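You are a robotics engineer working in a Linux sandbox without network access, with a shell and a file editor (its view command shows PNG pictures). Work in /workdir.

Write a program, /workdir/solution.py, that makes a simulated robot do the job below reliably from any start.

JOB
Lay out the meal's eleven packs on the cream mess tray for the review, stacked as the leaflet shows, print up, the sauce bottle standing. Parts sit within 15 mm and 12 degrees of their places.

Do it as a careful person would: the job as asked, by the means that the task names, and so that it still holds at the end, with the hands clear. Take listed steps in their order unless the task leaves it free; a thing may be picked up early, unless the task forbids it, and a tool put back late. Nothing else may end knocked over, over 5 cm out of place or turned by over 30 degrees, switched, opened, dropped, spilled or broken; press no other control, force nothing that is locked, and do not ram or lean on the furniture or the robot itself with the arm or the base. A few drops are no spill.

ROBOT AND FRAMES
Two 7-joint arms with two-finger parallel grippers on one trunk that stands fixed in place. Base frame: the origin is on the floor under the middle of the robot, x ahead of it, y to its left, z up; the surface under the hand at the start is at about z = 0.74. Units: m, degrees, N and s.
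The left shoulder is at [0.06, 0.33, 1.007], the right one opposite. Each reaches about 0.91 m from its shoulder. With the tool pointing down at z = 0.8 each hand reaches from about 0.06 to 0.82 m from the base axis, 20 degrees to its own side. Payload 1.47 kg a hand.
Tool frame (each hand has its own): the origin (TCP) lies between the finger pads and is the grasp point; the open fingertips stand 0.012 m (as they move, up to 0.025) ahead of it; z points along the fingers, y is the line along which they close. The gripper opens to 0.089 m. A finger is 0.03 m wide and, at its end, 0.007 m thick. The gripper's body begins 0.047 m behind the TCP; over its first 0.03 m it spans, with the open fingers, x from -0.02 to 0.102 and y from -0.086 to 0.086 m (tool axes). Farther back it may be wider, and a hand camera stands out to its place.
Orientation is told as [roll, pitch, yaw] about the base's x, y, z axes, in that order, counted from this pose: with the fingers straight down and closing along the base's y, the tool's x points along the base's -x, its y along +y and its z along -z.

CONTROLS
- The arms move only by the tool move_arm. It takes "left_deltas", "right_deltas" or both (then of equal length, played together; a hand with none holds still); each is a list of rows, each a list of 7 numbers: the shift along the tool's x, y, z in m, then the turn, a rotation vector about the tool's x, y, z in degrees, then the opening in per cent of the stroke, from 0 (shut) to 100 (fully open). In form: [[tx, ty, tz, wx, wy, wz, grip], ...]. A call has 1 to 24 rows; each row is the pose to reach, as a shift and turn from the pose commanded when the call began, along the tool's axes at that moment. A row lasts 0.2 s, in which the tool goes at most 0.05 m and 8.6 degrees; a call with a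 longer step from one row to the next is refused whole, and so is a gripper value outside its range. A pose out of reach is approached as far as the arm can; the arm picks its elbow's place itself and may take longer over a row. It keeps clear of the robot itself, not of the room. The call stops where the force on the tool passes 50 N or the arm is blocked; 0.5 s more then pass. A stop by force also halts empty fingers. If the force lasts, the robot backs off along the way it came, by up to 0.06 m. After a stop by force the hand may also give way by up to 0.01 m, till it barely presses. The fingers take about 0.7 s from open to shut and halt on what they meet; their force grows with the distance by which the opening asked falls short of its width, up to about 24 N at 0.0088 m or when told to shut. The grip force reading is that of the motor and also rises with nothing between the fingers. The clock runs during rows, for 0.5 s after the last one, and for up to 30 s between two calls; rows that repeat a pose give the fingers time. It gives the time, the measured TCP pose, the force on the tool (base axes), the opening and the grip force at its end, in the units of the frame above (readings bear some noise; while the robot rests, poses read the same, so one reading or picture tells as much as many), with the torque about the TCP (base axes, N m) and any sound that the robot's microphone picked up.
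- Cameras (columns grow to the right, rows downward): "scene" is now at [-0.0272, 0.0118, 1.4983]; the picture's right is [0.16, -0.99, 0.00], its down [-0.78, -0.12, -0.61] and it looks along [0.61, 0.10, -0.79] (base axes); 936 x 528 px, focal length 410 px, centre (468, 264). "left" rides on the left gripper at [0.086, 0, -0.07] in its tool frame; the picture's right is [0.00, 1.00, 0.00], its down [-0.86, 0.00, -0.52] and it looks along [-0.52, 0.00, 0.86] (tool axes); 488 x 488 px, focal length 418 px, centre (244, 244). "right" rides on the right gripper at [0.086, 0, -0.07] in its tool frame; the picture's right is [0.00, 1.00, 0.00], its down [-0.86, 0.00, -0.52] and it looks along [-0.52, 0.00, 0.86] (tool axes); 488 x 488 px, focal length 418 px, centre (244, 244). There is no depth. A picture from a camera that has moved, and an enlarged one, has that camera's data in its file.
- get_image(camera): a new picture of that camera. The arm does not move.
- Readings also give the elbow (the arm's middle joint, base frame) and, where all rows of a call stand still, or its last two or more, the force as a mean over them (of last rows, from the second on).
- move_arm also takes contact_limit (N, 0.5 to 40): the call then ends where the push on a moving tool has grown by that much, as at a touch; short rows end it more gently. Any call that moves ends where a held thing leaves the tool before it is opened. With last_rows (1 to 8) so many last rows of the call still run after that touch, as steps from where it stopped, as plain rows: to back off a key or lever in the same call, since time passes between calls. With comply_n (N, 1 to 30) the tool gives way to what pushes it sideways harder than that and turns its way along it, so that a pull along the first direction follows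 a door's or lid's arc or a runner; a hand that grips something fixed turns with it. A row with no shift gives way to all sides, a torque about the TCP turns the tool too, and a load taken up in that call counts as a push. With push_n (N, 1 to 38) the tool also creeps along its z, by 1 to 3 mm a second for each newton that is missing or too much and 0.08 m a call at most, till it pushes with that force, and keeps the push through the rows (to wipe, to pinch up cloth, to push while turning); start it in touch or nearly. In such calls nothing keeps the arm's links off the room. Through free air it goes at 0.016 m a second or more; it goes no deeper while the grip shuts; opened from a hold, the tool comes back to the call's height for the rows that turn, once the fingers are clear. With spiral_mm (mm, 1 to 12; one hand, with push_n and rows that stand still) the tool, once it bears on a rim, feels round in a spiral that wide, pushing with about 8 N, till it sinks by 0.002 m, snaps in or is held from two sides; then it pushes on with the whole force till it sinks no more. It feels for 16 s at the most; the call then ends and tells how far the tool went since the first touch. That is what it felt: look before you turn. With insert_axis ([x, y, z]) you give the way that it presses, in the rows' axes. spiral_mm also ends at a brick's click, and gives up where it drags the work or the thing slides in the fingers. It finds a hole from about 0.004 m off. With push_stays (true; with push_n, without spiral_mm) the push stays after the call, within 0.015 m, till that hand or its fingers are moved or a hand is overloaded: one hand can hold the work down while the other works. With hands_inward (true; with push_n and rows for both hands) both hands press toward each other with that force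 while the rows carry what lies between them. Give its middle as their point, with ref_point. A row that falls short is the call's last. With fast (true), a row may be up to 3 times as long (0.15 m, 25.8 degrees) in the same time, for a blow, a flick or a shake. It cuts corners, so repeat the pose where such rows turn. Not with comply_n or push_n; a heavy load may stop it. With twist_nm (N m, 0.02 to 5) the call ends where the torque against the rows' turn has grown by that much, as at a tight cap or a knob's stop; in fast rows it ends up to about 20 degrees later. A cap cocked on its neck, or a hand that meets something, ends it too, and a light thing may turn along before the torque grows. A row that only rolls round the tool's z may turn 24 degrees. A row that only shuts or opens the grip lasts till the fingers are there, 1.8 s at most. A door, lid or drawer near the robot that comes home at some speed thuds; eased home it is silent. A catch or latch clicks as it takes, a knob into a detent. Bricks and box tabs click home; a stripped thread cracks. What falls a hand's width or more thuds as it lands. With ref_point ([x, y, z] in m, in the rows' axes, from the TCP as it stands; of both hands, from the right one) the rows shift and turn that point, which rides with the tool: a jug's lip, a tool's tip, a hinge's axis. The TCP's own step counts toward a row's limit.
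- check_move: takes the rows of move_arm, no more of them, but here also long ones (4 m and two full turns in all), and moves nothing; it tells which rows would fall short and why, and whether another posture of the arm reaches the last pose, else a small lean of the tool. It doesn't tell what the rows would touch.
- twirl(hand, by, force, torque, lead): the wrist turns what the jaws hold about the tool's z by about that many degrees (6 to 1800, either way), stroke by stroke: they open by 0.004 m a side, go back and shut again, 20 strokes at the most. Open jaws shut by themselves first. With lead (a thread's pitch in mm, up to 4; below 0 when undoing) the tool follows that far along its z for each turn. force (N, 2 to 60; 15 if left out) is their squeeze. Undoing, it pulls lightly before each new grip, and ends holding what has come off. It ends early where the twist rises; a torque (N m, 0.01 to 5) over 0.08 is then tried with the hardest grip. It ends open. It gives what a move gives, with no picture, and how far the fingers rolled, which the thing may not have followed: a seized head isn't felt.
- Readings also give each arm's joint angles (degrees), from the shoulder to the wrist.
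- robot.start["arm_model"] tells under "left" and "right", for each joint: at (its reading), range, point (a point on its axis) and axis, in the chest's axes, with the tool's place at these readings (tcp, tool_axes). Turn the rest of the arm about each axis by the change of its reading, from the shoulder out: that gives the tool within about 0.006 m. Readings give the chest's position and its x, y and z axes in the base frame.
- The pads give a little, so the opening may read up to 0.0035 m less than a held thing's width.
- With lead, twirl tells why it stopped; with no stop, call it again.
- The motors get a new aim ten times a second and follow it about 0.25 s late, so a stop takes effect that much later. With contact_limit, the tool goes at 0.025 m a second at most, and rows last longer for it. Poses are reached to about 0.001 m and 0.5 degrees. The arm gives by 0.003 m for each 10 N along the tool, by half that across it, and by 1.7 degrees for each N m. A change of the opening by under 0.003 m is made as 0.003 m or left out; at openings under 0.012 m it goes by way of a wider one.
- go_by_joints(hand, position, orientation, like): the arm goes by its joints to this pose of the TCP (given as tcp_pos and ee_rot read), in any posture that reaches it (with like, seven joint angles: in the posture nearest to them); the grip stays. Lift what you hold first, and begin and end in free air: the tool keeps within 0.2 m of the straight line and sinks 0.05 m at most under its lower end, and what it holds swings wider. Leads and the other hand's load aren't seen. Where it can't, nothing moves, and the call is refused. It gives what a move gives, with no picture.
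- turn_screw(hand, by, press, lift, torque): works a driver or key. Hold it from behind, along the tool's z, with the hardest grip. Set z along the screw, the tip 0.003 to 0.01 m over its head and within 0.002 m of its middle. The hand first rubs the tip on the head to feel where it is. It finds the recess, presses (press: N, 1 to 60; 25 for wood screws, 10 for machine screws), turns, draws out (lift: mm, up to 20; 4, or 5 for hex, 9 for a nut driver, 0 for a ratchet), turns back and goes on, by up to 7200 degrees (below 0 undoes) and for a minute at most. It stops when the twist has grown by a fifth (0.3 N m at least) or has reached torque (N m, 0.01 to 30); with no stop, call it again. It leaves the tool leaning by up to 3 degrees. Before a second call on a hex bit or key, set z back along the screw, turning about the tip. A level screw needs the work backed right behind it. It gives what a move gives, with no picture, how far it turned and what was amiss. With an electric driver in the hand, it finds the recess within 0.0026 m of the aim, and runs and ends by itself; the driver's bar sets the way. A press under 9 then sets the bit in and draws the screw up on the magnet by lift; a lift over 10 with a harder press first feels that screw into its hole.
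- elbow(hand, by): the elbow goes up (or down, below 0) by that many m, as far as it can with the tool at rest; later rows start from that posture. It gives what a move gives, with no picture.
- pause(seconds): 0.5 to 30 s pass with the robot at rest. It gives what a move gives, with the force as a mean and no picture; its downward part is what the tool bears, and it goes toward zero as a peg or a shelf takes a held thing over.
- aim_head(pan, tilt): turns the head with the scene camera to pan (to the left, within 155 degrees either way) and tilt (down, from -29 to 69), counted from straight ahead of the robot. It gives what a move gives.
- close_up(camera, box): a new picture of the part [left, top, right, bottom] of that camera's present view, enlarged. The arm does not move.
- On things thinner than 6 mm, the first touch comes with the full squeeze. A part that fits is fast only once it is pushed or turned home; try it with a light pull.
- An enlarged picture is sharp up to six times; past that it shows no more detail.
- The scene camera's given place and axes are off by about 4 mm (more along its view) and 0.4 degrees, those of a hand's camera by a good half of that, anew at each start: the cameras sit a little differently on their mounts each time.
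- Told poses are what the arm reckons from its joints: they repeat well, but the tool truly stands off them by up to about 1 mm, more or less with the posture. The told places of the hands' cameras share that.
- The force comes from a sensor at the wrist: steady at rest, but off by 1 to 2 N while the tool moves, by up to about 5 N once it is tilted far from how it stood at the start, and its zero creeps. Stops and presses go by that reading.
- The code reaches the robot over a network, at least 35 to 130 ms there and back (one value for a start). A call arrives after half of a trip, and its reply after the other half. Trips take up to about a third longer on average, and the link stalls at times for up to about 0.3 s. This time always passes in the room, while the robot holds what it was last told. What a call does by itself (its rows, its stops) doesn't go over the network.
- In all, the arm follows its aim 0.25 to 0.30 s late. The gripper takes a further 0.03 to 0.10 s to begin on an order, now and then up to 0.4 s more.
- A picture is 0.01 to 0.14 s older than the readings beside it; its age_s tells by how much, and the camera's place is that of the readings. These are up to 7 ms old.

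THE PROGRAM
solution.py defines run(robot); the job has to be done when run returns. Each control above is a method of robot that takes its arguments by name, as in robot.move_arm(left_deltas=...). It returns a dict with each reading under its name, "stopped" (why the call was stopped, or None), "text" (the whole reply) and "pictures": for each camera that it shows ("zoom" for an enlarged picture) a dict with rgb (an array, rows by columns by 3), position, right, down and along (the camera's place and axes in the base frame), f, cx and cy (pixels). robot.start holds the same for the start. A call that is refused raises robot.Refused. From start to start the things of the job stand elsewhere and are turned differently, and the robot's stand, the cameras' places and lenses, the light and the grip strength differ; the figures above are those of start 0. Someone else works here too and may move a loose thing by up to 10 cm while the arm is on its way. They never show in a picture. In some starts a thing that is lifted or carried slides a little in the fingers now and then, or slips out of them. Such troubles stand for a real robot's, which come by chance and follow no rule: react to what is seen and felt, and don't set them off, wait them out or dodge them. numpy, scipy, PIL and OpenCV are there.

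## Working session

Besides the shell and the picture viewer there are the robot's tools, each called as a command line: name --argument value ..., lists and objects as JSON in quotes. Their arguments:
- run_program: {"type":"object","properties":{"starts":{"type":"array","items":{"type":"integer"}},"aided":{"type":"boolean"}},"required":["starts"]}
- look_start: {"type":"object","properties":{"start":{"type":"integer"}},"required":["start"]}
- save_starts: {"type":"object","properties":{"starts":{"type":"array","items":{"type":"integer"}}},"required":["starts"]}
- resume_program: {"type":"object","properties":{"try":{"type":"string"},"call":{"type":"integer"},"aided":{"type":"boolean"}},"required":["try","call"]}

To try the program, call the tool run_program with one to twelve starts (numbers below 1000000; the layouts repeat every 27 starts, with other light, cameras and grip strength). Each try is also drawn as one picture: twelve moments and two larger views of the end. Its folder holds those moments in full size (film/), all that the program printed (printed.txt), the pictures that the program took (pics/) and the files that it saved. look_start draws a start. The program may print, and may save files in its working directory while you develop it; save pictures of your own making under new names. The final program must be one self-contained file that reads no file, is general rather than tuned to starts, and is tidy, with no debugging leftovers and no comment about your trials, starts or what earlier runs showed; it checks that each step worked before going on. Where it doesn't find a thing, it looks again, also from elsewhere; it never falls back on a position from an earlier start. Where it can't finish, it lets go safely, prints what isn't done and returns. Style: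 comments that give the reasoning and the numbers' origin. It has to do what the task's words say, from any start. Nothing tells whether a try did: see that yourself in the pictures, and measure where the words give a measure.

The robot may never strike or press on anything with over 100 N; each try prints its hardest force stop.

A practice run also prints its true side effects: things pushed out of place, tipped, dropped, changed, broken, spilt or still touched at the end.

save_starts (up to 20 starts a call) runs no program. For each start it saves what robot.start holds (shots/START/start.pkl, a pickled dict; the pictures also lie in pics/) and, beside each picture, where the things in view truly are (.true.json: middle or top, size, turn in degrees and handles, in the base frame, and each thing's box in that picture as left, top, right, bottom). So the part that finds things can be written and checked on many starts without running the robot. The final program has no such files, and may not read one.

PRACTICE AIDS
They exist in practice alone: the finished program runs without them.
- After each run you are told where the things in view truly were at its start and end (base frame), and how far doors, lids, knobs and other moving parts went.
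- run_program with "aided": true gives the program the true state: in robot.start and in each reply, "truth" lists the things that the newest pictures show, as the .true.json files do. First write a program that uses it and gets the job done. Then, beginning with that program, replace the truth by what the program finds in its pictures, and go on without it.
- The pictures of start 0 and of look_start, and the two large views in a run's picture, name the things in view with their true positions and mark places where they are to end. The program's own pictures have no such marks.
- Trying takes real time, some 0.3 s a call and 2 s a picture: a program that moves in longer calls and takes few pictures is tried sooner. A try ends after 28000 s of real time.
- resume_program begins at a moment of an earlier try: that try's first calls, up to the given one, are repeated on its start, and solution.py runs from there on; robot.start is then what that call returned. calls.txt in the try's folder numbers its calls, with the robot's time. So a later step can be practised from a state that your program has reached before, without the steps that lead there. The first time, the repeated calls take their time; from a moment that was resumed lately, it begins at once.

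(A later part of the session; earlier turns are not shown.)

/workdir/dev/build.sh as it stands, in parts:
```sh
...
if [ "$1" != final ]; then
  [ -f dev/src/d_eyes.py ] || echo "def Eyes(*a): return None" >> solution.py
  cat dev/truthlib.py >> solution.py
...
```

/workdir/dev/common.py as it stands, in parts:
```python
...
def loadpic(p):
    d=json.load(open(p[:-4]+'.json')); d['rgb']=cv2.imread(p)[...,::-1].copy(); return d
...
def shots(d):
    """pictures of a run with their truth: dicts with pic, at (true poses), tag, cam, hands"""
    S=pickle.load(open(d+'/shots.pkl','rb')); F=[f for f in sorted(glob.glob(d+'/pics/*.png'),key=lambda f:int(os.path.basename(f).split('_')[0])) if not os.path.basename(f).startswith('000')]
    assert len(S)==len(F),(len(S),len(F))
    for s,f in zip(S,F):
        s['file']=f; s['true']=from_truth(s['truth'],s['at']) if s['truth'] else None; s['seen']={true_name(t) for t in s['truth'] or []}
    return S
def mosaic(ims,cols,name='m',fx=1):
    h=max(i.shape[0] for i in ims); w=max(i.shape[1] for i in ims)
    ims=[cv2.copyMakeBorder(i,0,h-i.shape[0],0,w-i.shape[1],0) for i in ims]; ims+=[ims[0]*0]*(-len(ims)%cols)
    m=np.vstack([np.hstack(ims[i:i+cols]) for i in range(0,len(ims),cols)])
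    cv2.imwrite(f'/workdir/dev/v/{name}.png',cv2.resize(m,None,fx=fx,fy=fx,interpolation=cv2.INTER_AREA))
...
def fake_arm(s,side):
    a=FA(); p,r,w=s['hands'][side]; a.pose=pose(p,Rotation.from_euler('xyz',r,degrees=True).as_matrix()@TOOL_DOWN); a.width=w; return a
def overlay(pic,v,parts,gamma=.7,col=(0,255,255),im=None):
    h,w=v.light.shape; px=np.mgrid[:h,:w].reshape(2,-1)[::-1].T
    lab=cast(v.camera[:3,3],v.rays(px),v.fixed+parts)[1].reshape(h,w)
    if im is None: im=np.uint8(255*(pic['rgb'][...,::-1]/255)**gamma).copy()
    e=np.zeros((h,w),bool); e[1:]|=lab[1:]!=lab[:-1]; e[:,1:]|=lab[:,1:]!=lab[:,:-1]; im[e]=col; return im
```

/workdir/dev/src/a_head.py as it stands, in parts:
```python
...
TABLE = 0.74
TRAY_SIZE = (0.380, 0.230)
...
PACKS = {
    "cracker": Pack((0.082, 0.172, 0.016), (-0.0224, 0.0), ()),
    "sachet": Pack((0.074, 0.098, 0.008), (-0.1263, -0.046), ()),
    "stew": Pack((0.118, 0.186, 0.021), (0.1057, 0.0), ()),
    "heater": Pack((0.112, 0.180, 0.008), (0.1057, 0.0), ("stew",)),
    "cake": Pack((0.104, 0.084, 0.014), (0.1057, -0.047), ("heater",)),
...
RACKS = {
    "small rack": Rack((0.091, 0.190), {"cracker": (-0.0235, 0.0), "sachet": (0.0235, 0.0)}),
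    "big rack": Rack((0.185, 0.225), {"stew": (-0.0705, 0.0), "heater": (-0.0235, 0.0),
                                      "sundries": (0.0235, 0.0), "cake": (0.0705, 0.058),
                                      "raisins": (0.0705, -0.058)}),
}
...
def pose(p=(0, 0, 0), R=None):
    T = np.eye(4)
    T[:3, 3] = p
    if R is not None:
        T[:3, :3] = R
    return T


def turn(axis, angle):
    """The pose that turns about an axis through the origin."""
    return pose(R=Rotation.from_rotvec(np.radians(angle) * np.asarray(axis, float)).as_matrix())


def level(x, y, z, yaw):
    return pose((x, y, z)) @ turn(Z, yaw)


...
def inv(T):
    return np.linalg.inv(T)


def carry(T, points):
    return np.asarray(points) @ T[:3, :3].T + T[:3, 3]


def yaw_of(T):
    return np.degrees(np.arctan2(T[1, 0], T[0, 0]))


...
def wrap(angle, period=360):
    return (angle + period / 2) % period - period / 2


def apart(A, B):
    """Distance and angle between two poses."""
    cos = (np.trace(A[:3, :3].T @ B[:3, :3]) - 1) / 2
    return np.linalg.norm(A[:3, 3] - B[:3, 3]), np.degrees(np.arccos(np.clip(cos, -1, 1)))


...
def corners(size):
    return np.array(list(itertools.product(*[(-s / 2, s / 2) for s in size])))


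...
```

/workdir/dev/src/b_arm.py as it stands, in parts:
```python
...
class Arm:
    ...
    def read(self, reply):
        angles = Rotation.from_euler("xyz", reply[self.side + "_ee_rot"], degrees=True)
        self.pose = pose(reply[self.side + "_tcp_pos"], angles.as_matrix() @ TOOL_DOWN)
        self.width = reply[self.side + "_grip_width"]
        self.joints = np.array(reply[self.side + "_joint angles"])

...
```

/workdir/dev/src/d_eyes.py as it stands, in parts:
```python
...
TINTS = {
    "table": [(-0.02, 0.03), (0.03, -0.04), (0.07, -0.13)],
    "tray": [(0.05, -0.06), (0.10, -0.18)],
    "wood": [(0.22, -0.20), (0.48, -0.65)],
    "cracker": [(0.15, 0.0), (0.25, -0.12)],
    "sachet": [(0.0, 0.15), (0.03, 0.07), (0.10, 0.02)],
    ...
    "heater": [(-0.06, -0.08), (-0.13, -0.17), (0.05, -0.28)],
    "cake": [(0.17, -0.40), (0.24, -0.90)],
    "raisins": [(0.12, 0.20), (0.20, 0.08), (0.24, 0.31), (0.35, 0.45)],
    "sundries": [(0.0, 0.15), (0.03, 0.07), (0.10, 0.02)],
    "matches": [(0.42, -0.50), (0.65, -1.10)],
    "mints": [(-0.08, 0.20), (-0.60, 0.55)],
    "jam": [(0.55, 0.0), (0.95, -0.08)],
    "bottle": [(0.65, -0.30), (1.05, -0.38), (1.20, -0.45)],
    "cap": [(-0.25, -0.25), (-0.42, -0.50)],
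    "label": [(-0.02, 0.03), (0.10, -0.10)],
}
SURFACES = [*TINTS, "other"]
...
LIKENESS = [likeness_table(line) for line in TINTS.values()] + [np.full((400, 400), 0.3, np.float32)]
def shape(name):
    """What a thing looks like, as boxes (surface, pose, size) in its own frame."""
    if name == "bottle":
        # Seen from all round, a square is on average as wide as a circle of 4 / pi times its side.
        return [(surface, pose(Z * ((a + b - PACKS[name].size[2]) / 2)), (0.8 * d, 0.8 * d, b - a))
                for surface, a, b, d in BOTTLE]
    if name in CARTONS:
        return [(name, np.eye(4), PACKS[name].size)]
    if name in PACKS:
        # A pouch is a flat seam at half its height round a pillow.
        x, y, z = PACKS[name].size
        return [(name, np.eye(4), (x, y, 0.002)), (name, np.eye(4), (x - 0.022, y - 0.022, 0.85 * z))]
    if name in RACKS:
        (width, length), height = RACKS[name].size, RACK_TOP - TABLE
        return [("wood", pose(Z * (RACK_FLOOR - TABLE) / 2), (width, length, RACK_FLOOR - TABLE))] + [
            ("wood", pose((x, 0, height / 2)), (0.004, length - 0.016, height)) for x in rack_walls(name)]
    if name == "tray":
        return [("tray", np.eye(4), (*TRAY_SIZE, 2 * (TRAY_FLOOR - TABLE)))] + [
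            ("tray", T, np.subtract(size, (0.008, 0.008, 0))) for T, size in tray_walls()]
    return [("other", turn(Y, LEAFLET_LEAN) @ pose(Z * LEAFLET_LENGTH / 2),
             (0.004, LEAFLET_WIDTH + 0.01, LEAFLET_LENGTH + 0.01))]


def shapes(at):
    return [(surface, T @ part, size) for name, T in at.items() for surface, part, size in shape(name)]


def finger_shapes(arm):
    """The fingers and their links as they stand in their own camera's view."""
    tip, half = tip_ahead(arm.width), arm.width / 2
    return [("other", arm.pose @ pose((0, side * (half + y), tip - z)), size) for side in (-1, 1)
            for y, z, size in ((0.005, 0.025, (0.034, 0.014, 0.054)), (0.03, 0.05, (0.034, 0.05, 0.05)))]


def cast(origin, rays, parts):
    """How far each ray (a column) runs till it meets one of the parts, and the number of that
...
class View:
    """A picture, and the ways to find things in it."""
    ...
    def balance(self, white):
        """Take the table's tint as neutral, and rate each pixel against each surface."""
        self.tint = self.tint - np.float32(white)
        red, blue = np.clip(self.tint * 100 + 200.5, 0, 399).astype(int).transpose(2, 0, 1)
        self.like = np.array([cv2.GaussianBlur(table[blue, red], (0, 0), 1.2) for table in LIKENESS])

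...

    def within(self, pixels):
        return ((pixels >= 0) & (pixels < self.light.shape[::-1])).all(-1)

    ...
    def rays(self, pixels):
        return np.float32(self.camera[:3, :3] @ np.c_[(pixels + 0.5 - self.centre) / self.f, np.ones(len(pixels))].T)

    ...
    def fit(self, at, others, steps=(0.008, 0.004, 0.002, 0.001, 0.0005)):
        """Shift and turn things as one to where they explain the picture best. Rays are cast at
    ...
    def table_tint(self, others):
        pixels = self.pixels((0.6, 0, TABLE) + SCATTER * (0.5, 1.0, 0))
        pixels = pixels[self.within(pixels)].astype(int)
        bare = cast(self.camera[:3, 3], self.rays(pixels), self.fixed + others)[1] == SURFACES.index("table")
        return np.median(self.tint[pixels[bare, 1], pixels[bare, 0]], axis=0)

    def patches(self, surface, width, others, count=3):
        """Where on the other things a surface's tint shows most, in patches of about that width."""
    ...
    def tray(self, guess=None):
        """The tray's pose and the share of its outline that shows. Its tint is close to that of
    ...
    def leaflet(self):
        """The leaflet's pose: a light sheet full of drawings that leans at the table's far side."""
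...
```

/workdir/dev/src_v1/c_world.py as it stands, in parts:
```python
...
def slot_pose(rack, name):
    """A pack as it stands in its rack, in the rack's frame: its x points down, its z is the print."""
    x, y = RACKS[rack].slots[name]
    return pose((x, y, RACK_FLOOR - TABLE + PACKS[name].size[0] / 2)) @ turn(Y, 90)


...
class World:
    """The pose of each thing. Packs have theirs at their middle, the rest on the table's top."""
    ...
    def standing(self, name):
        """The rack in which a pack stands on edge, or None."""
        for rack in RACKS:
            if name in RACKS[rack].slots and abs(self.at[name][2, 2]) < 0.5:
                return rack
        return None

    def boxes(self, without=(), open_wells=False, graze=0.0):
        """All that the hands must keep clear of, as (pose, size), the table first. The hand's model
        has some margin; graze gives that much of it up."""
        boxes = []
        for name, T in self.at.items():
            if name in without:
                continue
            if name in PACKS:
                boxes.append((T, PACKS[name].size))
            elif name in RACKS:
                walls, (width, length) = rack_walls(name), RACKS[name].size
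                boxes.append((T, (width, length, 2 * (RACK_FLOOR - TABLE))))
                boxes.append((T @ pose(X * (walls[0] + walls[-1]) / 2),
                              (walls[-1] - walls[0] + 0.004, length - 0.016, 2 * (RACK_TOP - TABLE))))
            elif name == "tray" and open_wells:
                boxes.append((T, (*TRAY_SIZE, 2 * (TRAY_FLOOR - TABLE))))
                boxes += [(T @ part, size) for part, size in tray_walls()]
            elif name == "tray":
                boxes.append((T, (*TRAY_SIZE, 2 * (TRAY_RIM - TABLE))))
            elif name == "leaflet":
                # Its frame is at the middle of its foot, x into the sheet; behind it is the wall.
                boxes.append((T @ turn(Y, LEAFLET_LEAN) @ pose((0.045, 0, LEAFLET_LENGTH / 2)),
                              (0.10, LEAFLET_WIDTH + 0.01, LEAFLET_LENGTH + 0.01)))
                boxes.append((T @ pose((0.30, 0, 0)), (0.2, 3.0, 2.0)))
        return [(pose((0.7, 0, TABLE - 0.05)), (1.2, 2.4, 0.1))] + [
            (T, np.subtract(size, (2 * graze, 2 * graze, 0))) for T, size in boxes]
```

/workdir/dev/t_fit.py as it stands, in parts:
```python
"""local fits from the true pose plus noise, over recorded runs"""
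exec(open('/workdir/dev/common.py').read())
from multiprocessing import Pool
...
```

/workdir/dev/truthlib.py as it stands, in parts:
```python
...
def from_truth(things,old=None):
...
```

View /workdir/dev/v/m.png

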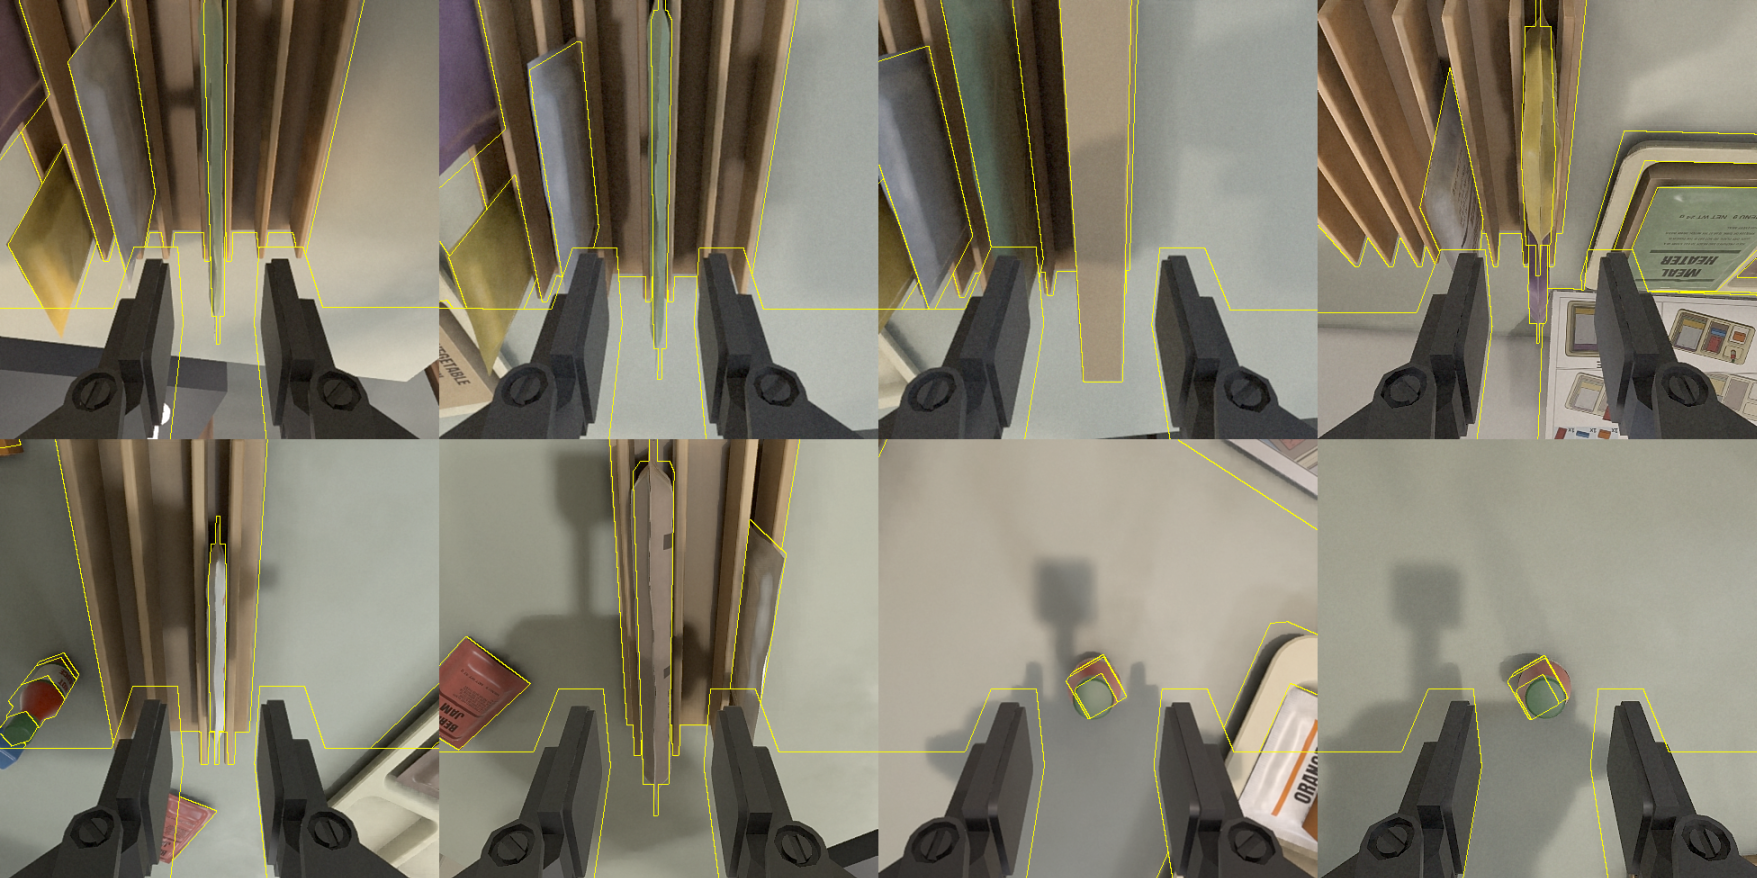

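```bash
cd /workdir/dev; python3 - <<'E'
p='src/d_eyes.py'; s=open(p).read()
s=s.replace('''        return [(name, np.eye(4), (x, y, 0.002)), (name, np.eye(4), (x - 0.022, y - 0.022, 0.85 * z))]''','''        return [(name, np.eye(4), (x - inset, y - inset, z * share)) for inset, share in ((0, 0.05), (0.018, 0.5), (0.03, 0.85))]''')
s=s.replace('''            for y, z, size in ((0.005, 0.025, (0.034, 0.014, 0.054)), (0.03, 0.05, (0.034, 0.05, 0.05)))]''','''            for y, z, size in ((0.005, 0.025, (0.032, 0.013, 0.052)), (0.02, 0.055, (0.028, 0.04, 0.04)))]''')
open(p,'w').write(s)
E
cat > t_tint.py <<'E'
exec(open('/workdir/dev/common.py').read())
from multiprocessing import Pool
def work(d):
    S=shots(d); H=np.zeros((2,len(SURFACES),400,400))
    if len(S)<6: return H
    white={}; true=S[3]['true']
    v=View(loadpic(S[3]['file'])); white['scene']=v.table_tint(shapes(true)); T,_=v.tray(); shift=true['tray'][:3,3]-T[:3,3]
    for i in (1,2):
        v=View(loadpic(S[i]['file']),in_front=finger_shapes(fake_arm(S[i],S[i]['cam']))); white[S[i]['cam']]=v.table_tint(shapes(true))
    print(d[-11:],{k:np.round(w,2) for k,w in white.items()})
    for i,s in enumerate(S):
        if i<3: continue
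        pic=loadpic(s['file']); hand=s['cam']!='zoom'
        if not hand and (pic['f']>900 or i+1==len(S) or S[i+1]['cam']!='zoom'): continue
        v=View(pic,in_front=finger_shapes(fake_arm(s,s['cam']))) if hand else View(pic,shift)
        t=v.tint-white[s['cam'] if hand else 'scene']; h,w=v.light.shape; k=3 if hand else 2
        g=np.mgrid[:h:k,:w:k]; px=g.reshape(2,-1)[::-1].T
        lab=cast(v.camera[:3,3],v.rays(px),v.fixed+shapes(s['true']))[1].reshape(g.shape[1:]); t=np.clip(t[::k,::k]*100+200.5,0,399).astype(int)
        for c in np.unique(lab):
            m=cv2.erode(np.uint8(lab==c),np.ones((3,3),np.uint8))>0
            if m.sum()>3: np.add.at(H[int(hand),c],(t[m][:,1],t[m][:,0]),min(1,300/m.sum()))
    return H
if __name__=='__main__':
    runs=sorted(d for d in glob.glob('/workdir/runs/'+(sys.argv[1] if len(sys.argv)>1 else '018_*')) if os.path.exists(d+'/shots.pkl'))
    H=sum(Pool(2).map(work,runs)); np.save('/tmp/H.npy',H)
E
cat > t_tintplot.py <<'E'
exec(open('/workdir/dev/common.py').read())
H=np.load('/tmp/H.npy'); ims=[]
for c,n in enumerate(TINTS):
    im=np.zeros((400,400,3))
    for k,ch in((0,1),(1,2)):
        h=cv2.GaussianBlur(H[k,c],(0,0),1); im[...,ch]=np.clip(h/max(h.max(),1e-9),0,1)**.4*255
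    im[...,0]=(np.abs(LIKENESS[c]-.5)<.09)*255
    im[::20,::4]=np.maximum(im[::20,::4],70); im[::4,::20]=np.maximum(im[::4,::20],70); im[200,::2]=150; im[::2,200]=150
    x0=int(np.clip(np.mean(TINTS[n],0)[0]*100+200-60,0,280))//20*20; y0=int(np.clip(np.mean(TINTS[n],0)[1]*100+200-55,0,280))//20*20
    im=cv2.resize(np.uint8(im[y0:y0+130,x0:x0+130]),None,fx=3,fy=3,interpolation=cv2.INTER_NEAREST)
    cv2.putText(im,'%s (%.1f,%.1f) %.2f %.2f'%(n,x0/100-2,y0/100-2,*[(H[k,c]*LIKENESS[c]).sum()/max(H[k,c].sum(),1) for k in(0,1)]),(4,16),0,.55,(255,255,255),1); ims.append(im)
mosaic(ims,4,'m',1)
E
export OMP_NUM_THREADS=1; time python3 t_tint.py; python3 t_tintplot.py
```

```text
018_start32 {'scene': array([ 0.05, -0.18], dtype=float32), 'left': array([ 0.05, -0.18], dtype=float32), 'right': array([ 0.04, -0.18], dtype=float32)}
018_start38 {'scene': array([-0.02, -0.11], dtype=float32), 'left': array([-0.05, -0.1 ], dtype=float32), 'right': array([ 0.  , -0.12], dtype=float32)}
018_start73 {'scene': array([ 0.04, -0.12], dtype=float32), 'left': array([ 0.18, -0.18], dtype=float32), 'right': array([ 0.05, -0.12], dtype=float32)}
018_start33 {'scene': array([ 0.03, -0.14], dtype=float32), 'left': array([ 0.03, -0.13], dtype=float32), 'right': array([ 0.02, -0.13], dtype=float32)}
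018_start41 {'scene': array([ 0.02, -0.13], dtype=float32), 'left': array([ 0.  , -0.12], dtype=float32), 'right': array([ 0.01, -0.13], dtype=float32)}
018_start58 {'scene': array([ 0.01, -0.13], dtype=float32), 'left': array([-0.03, -0.11], dtype=float32), 'right': array([-0.05, -0.13], dtype=float32)}
018_start62 {'scene': array([ 0.04, -0.16], dtype=float32), 'left': array([ 0.04, -0.18], dtype=float32), 'right': array([ 0.06, -0.2 ], dtype=float32)}
018_start74 {'scene': array([ 0.03, -0.18], dtype=float32), 'left': array([-0.01, -0.15], dtype=float32), 'right': array([ 0.03, -0.16], dtype=float32)}
real	0m33.469s
user	0m59.140s
sys	0m2.623s
```

View /workdir/dev/v/m.png

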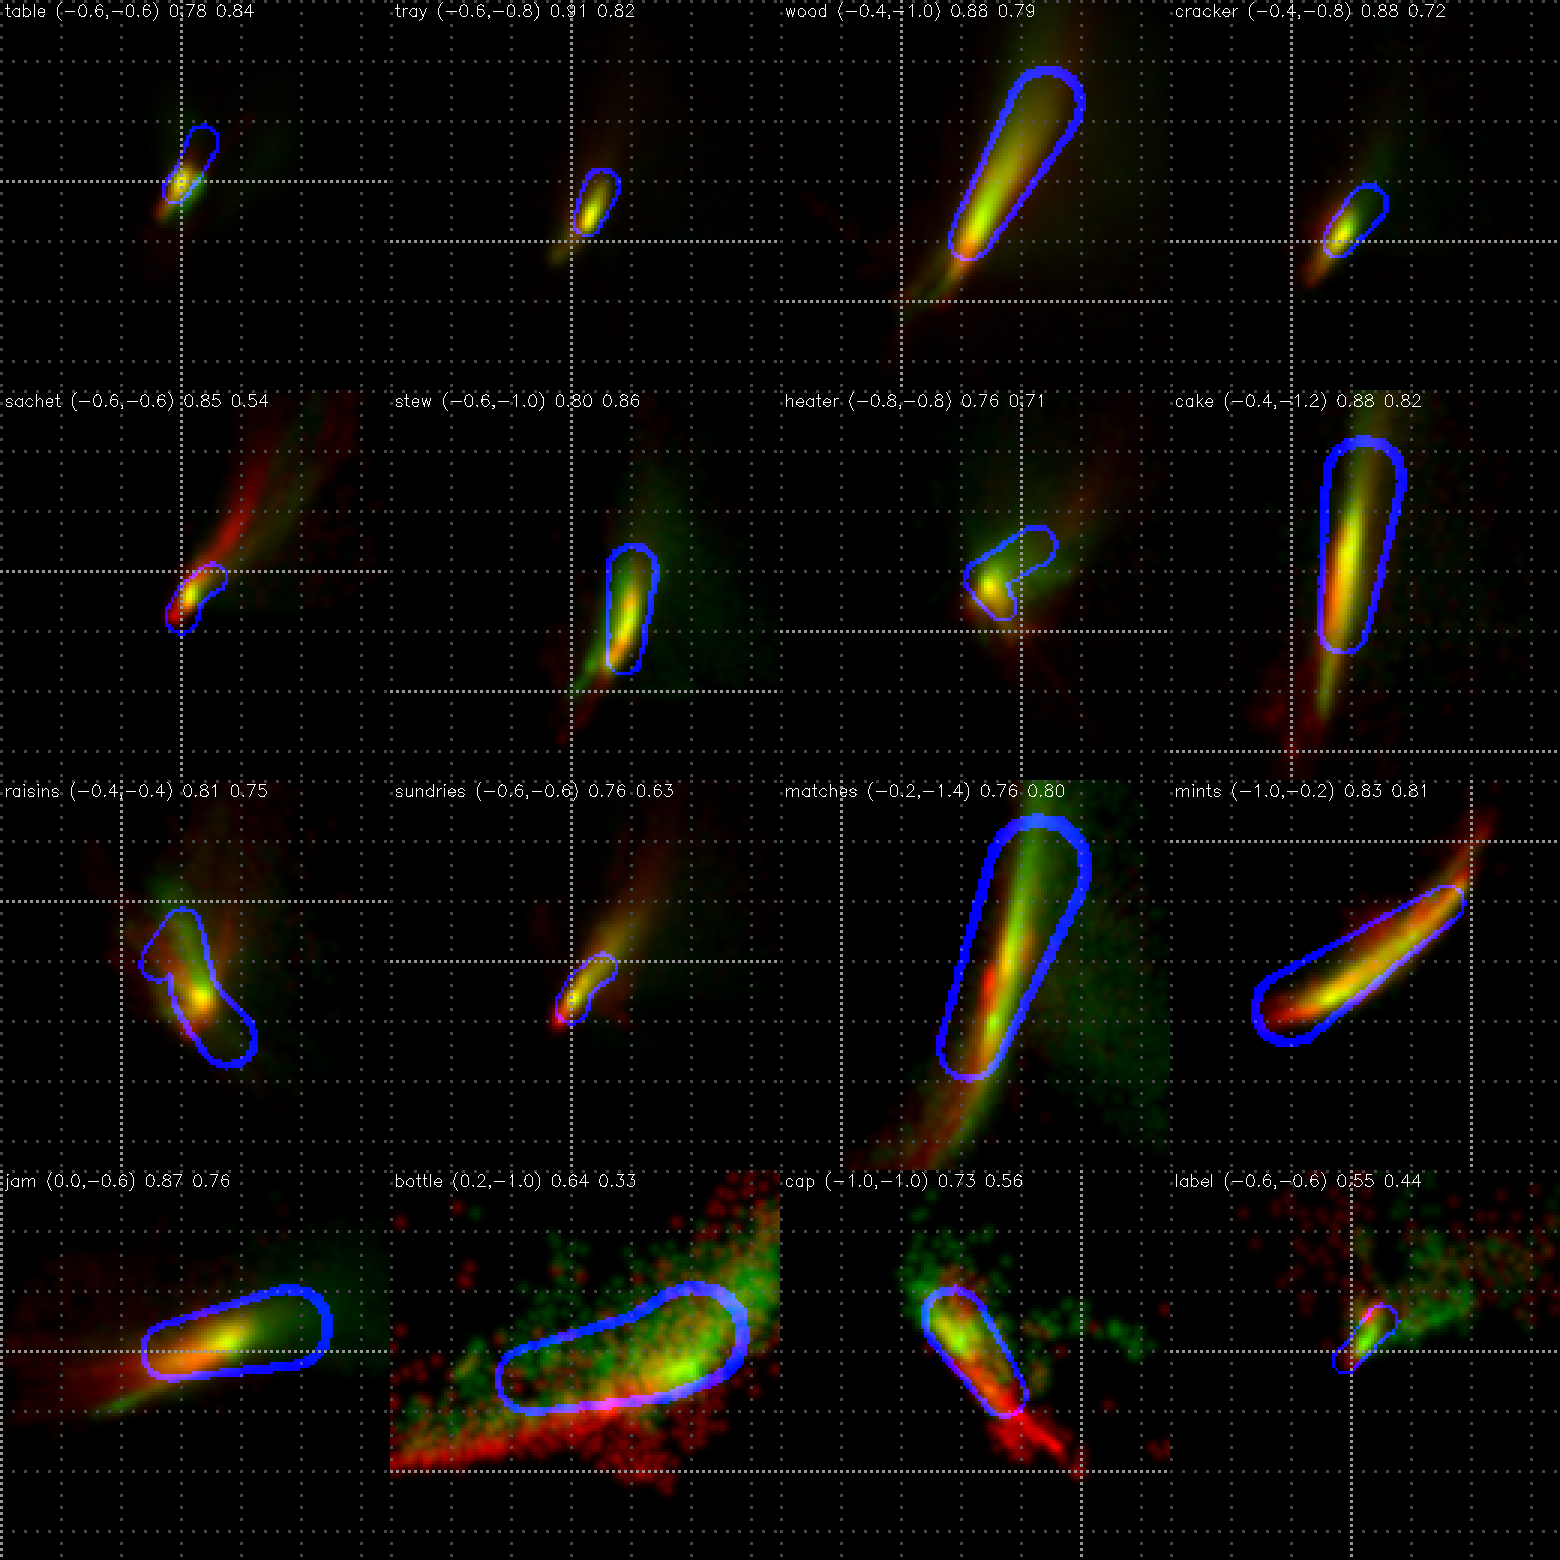

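```bash
cd /workdir/dev; cat > /tmp/a.py <<'E'
exec(open('/workdir/dev/common.py').read())
ims=[]
for r in (73,33,74):
    S=shots(f'/workdir/runs/018_start{r}')
    ims+=[cv2.imread(S[i]['file']) for i in (1,2)]+[cv2.imread(S[3]['file'])[:488,:]]
m=np.vstack([np.hstack(ims[i:i+3]) for i in range(0,9,3)]); mosaic([m],1,'m',.7)
E
python3 /tmp/a.py
```

```text
(no output)
```

View /workdir/dev/v/m.png

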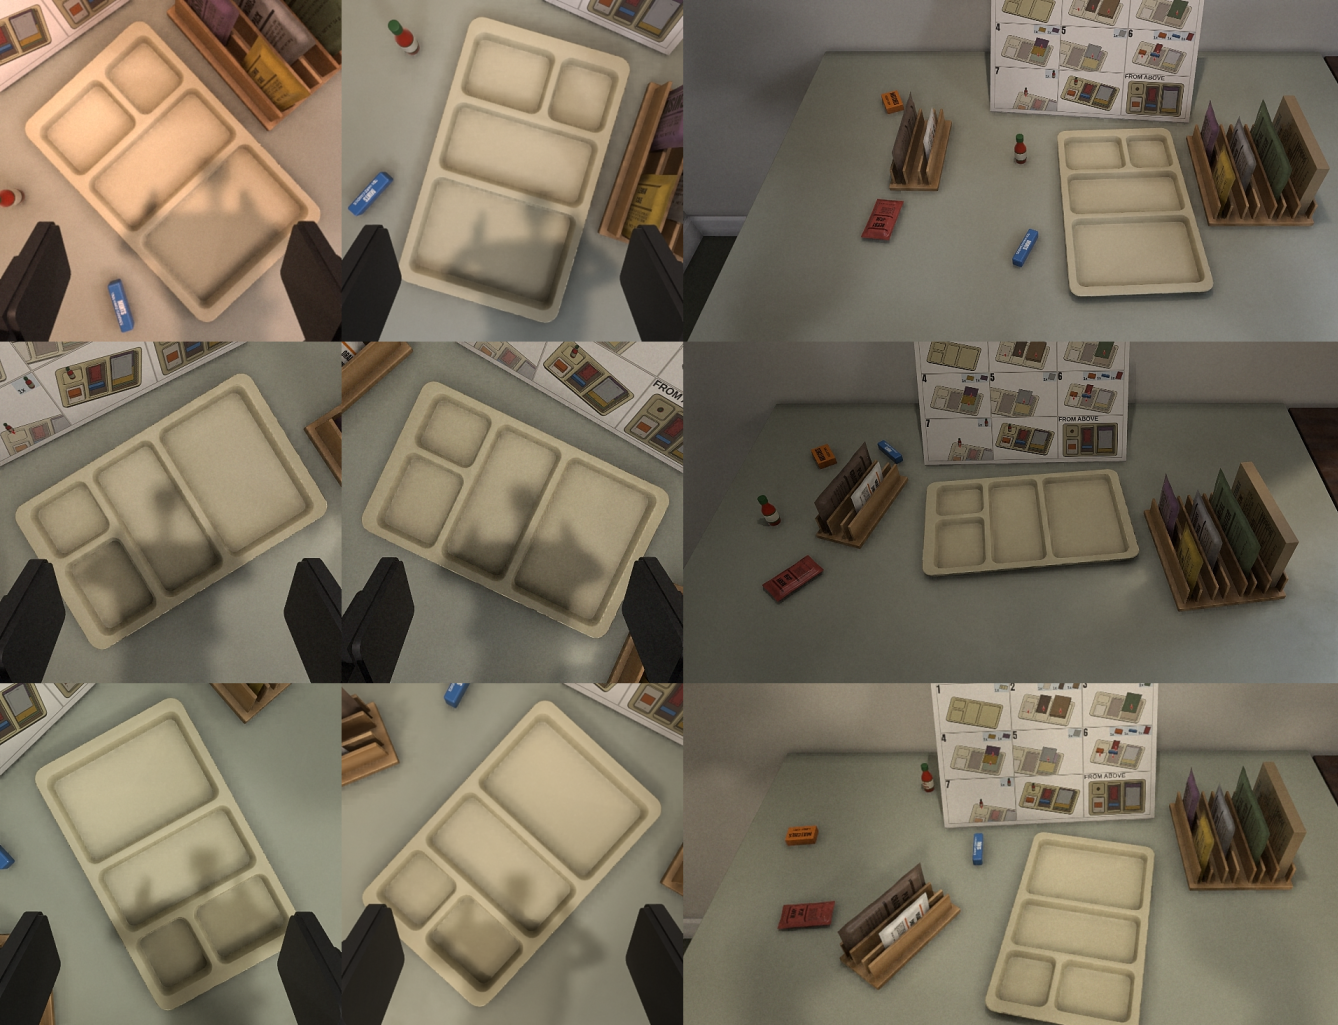

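```bash
cd /workdir/dev; python3 - <<'E'
p='src/d_eyes.py'; s=open(p).read()
s=s.replace('''    "cake": [(0.17, -0.40), (0.24, -0.90)],
    "raisins": [(0.12, 0.20), (0.20, 0.08), (0.24, 0.31), (0.35, 0.45)],''','''    "cake": [(0.14, -0.30), (0.23, -0.95)],
    "raisins": [(0.20, 0.02), (0.20, 0.20), (0.30, 0.42)],''')
s=s.replace('''    "matches": [(0.42, -0.50), (0.65, -1.10)],
    "mints": [(-0.08, 0.20), (-0.60, 0.55)],
    "jam": [(0.55, 0.0), (0.95, -0.08)],
    "bottle": [(0.65, -0.30), (1.05, -0.38), (1.20, -0.45)],
    "cap": [(-0.25, -0.25), (-0.42, -0.50)],
    "label": [(-0.02, 0.03), (0.10, -0.10)],''','''    "matches": [(0.46, -0.38), (0.65, -1.20)],
    "mints": [(-0.08, 0.20), (-0.60, 0.60)],
    "jam": [(0.38, 0.08), (1.0, -0.08)],
    "bottle": [(0.35, -0.08), (1.10, -0.30), (1.45, -0.65)],
    "cap": [(-0.10, -0.10), (-0.22, -0.20), (-0.45, -0.52)],
    "label": [(-0.02, 0.03), (0.12, -0.11)],''')
s=s.replace('''"table": [(-0.02, 0.03), (0.03, -0.04), (0.07, -0.13)],''','''"table": [(-0.04, 0.06), (0.03, -0.04), (0.07, -0.13)],''')
s=s.replace('''"cracker": [(0.15, 0.0), (0.25, -0.12)],''','''"cracker": [(0.11, 0.05), (0.25, -0.12)],''')
s+='''

# A thing counts as found from this fit on: half of what the worst true sightings reach.
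FOUND, HIDDEN = 0.22, 0.3
RESTS = {"matches": (np.eye(4), turn(X, 90), turn(Y, 90)), "bottle": (np.eye(4), turn(Y, 90), turn(Y, -90))}


class Eyes:
    """Keeps the world up to date from the cameras."""

    def __init__(self, robot, world):
        self.robot, self.world = robot, world
        self.white = {}
        self.shift = np.zeros(3)  # what the scene camera's told place is off by

    def others(self, *names):
        return shapes({name: T for name, T in self.world.at.items() if name not in names})

    def view(self, camera, box=None, in_front=()):
        reply = self.robot.close_up(camera=camera, box=box) if box else self.robot.get_image(camera=camera)
        view = View(reply["pictures"]["zoom" if box else camera], self.shift * (camera == "scene"), in_front)
        if camera not in self.white:
            self.white[camera] = view.table_tint(self.others())
        view.balance(self.white[camera])
        return view

    def hand_view(self, arm):
        return self.view(arm.side, in_front=finger_shapes(arm))

    def move(self, names, motion):
        for name in names:
            self.world.at[name] = motion @ self.world.at[name]

    def find_leaflet(self, view):
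        T, score = view.leaflet()
        if score > 0.9:
            self.world.at["leaflet"] = T

    def find_tray(self, view):
        """The tray is taken to be where it was unless it is clearly seen elsewhere."""
        at = self.world.at
        T, outline = view.tray(at.get("tray"))
        if outline > 0.6 and "tray" not in at:
            at["tray"] = T
        elif outline > 0.6 and np.greater(apart(T, at["tray"]), (0.003, 1.2)).any():
            self.move(["tray", *filter(self.world.on_tray, PACKS)], T @ inv(at["tray"]))

    def best_of(self, view, guesses):
        """The guess (poses by name) that fits best, moved to where it does; None if none fits."""
        if not guesses:
            return None
        others = self.others(*guesses[0])
        rough = [view.fit(guess, others, (0.016, 0.006)) for guess in guesses]
        best = np.argmax([sighting.fit * sighting.shown for sighting in rough])
        guess = {name: rough[best].move @ T for name, T in guesses[best].items()}
        sighting = view.fit(guess, others)
        found = sighting.fit > FOUND and sighting.shown > HIDDEN
        return {name: sighting.move @ T for name, T in guess.items()} if found else None

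    def find_rack(self, view, rack):
        """A rack is fitted as one with the packs that stand in it, which tell its way round."""
        at = self.world.at
        if rack in at:
            group = {name: at[name] for name in (rack, *self.world.contents(rack))}
            sighting = view.fit(group, self.others(*group))
            if sighting.fit > 0.4:
                return self.move(group, sighting.move)
            parts = {name: inv(at[rack]) @ T for name, T in group.items()}
        else:
            parts = {rack: np.eye(4), **{name: slot_pose(rack, name) for name in RACKS[rack].slots}}
        # The wood that is seen stands about 25 mm over the table.
        points = [view.toward(point, TABLE + 0.025) for point in view.patches("wood", 0.15, self.others(*parts), 2)]
        at.update(self.best_of(view, [{name: level(*point[:2], TABLE, yaw) @ T for name, T in parts.items()}
                                      for point in points for yaw in range(0, 360, 30)]) or {})

    def settled(self, view, name, T):
        """A pack's pose, moved along the line of sight till it rests on what is under it."""
        points = carry(T, corners(PACKS[name].size))
        above = np.array([*T[:2, 3], 3.0])
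        rays = (points + T[:3, 3]) / 2 - above
        depth, _ = cast(above, np.float32(rays.T / -rays[:, 2]), view.fixed[:1] + self.others(name))
        return pose(view.toward(T[:3, 3], 3.0 - depth.min() + np.ptp(points[:, 2]) / 2), T[:3, :3])

    def follow(self, view, name):
        """Look for a pack where it is thought to be, and tell whether it is there or hidden."""
        sighting = view.fit({name: self.world.at[name]}, self.others(name))
        if sighting.shown > HIDDEN and sighting.fit > FOUND:
            self.move([name], sighting.move)
        return sighting.shown <= HIDDEN or sighting.fit > FOUND

    def find_pack(self, view, name):
        """Search a whole view for a pack, in every way that it can rest."""
        at, size = self.world.at, PACKS[name].size
        at.pop(name, None)
        guesses = [self.settled(view, name, level(*point, yaw) @ rest)
                   for point in view.patches(name, min(size[:2]), self.others())
                   for rest in RESTS.get(name, [np.eye(4)]) for yaw in range(0, 180, 30)]
        guesses += [at[rack] @ slot_pose(rack, name) for rack in RACKS if rack in at and name in RACKS[rack].slots]
        at.update(self.best_of(view, [{name: T} for T in guesses]) or {})
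        if name in at and not self.world.standing(name):
            at[name] = self.settled(view, name, at[name])

    def update(self, view, only_missing=False):
        at = self.world.at
        for name in ("leaflet", "tray", *RACKS, "jam", *[name for name in PACKS if name != "jam"]):
            if name in at and (only_missing or name == "leaflet"):
                continue
            if name == "leaflet":
                self.find_leaflet(view)
            elif name == "tray":
                self.find_tray(view)
            elif name in RACKS:
                self.find_rack(view, name)
            elif name not in at or not (self.world.standing(name) or self.follow(view, name)):
                self.find_pack(view, name)
'''
s=s.replace('''    def within(self, pixels):''','''    def toward(self, point, height):
        """The point at a height on the line of sight to a given one."""
        ray = point - self.camera[:3, 3]
        return point + ray * (height - point[2]) / ray[2]

    def within(self, pixels):''')
open(p,'w').write(s)
p='src/c_world.py'; s=open(p).read()
s=s.replace('''    def boxes(self''','''    def contents(self, rack):
        return [name for name in RACKS[rack].slots if name in self.at and self.standing(name)]

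    def on_tray(self, name):
        return name in self.at and (np.abs(carry(inv(self.at["tray"]), self.at[name][:3, 3])[:2]) < np.divide(TRAY_SIZE, 2)).all()

    def boxes(self''')
open(p,'w').write(s)
E
cat > t_first.py <<'E'
"""global search on first pictures: run zooms, or saved starts"""
exec(open('/workdir/dev/common.py').read())
from multiprocessing import Pool
def work(d):
    if 'runs' in d:
        S=shots(d); full=loadpic(S[0]['file']); pic=loadpic(S[3]['file']); true=dict(S[3]['true'])
    else:
        full=pic=loadpic(d+'/pics/000_scene.png'); T=[]
        for c in ['scene','left','right']: T+=json.load(open(f'{d}/pics/000_{c}.true.json'))['things']
        true=from_truth(T)
    true.pop('leaflet',None)
    w=World(); e=Eyes(None,w); t0=time.time(); v=View(full); white=v.table_tint([]); e.find_leaflet(v)
    v=View(pic); v.balance(white); e.update(v); out=[]
    sh=true['tray'][:3,3]-w.at['tray'][:3,3] if 'tray' in w.at else 0
    for n,T in true.items():
        if n not in w.at: out.append('MISSING '+n); continue
        U=w.at[n]; dd=np.linalg.norm(U[:3,3]+sh-T[:3,3])*1e3; o=inv(T)@U
        a=apart(T,U)[1] if n not in PACKS or abs(T[2,2])<.5 else max(np.degrees(np.arccos(np.clip(o[2,2],-1,1))),0 if n=='bottle' else abs(wrap(yaw_of(o),180)))
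        if dd>8 or a>4: out.append('%s %.0f/%.0f'%(n,dd,a))
    if 'leaflet' not in w.at: out.append('NO LEAFLET')
    cv2.imwrite('/tmp/first_%s.png'%d.split('/')[-1],overlay(pic,v,shapes(w.at)))
    return d.split('/')[-1],np.round(sh*1e3)[:2] if np.ndim(sh) else None,white.round(2),out,'%.0fs'%(time.time()-t0)
if __name__=='__main__':
    ds=sum([sorted(glob.glob('/workdir/'+a)) for a in sys.argv[1:]],[])
    for r in Pool(2).imap(work,ds): print(*r,flush=True)
E
export OMP_NUM_THREADS=1; time python3 t_first.py 'runs/018_*'
```

```text
018_start32 [ 7. -0.] [ 0.06 -0.19] [] 23s
018_start33 [7. 4.] [ 0.04 -0.16] ['bottle 1150/90'] 22s
018_start38 [ 8. -0.] [-0.   -0.12] [] 18s
018_start41 [6. 2.] [ 0.03 -0.14] [] 23s
018_start58 [2. 6.] [ 0.02 -0.14] [] 24s
018_start62 [8. 4.] [ 0.05 -0.17] ['matches 16/90'] 23s
018_start73 [10.  4.] [ 0.05 -0.14] [] 21s
018_start74 [-7. -2.] [ 0.04 -0.18] ['big rack 8/1', 'stew 9/1', 'heater 9/1', 'raisins 8/1', 'cake 9/1', 'sundries 9/1'] 20s
real	1m29.438s
user	2m52.558s
sys	0m1.126s
```

```bash
cd /workdir/dev; cat > /tmp/a.py <<'E'
exec(open('/workdir/dev/common.py').read())
mosaic([cv2.imread('/tmp/first_018_start%d.png'%r) for r in (33,62,74,41)],2,'m',.9)
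E
python3 /tmp/a.py
```

```text
(no output)
```

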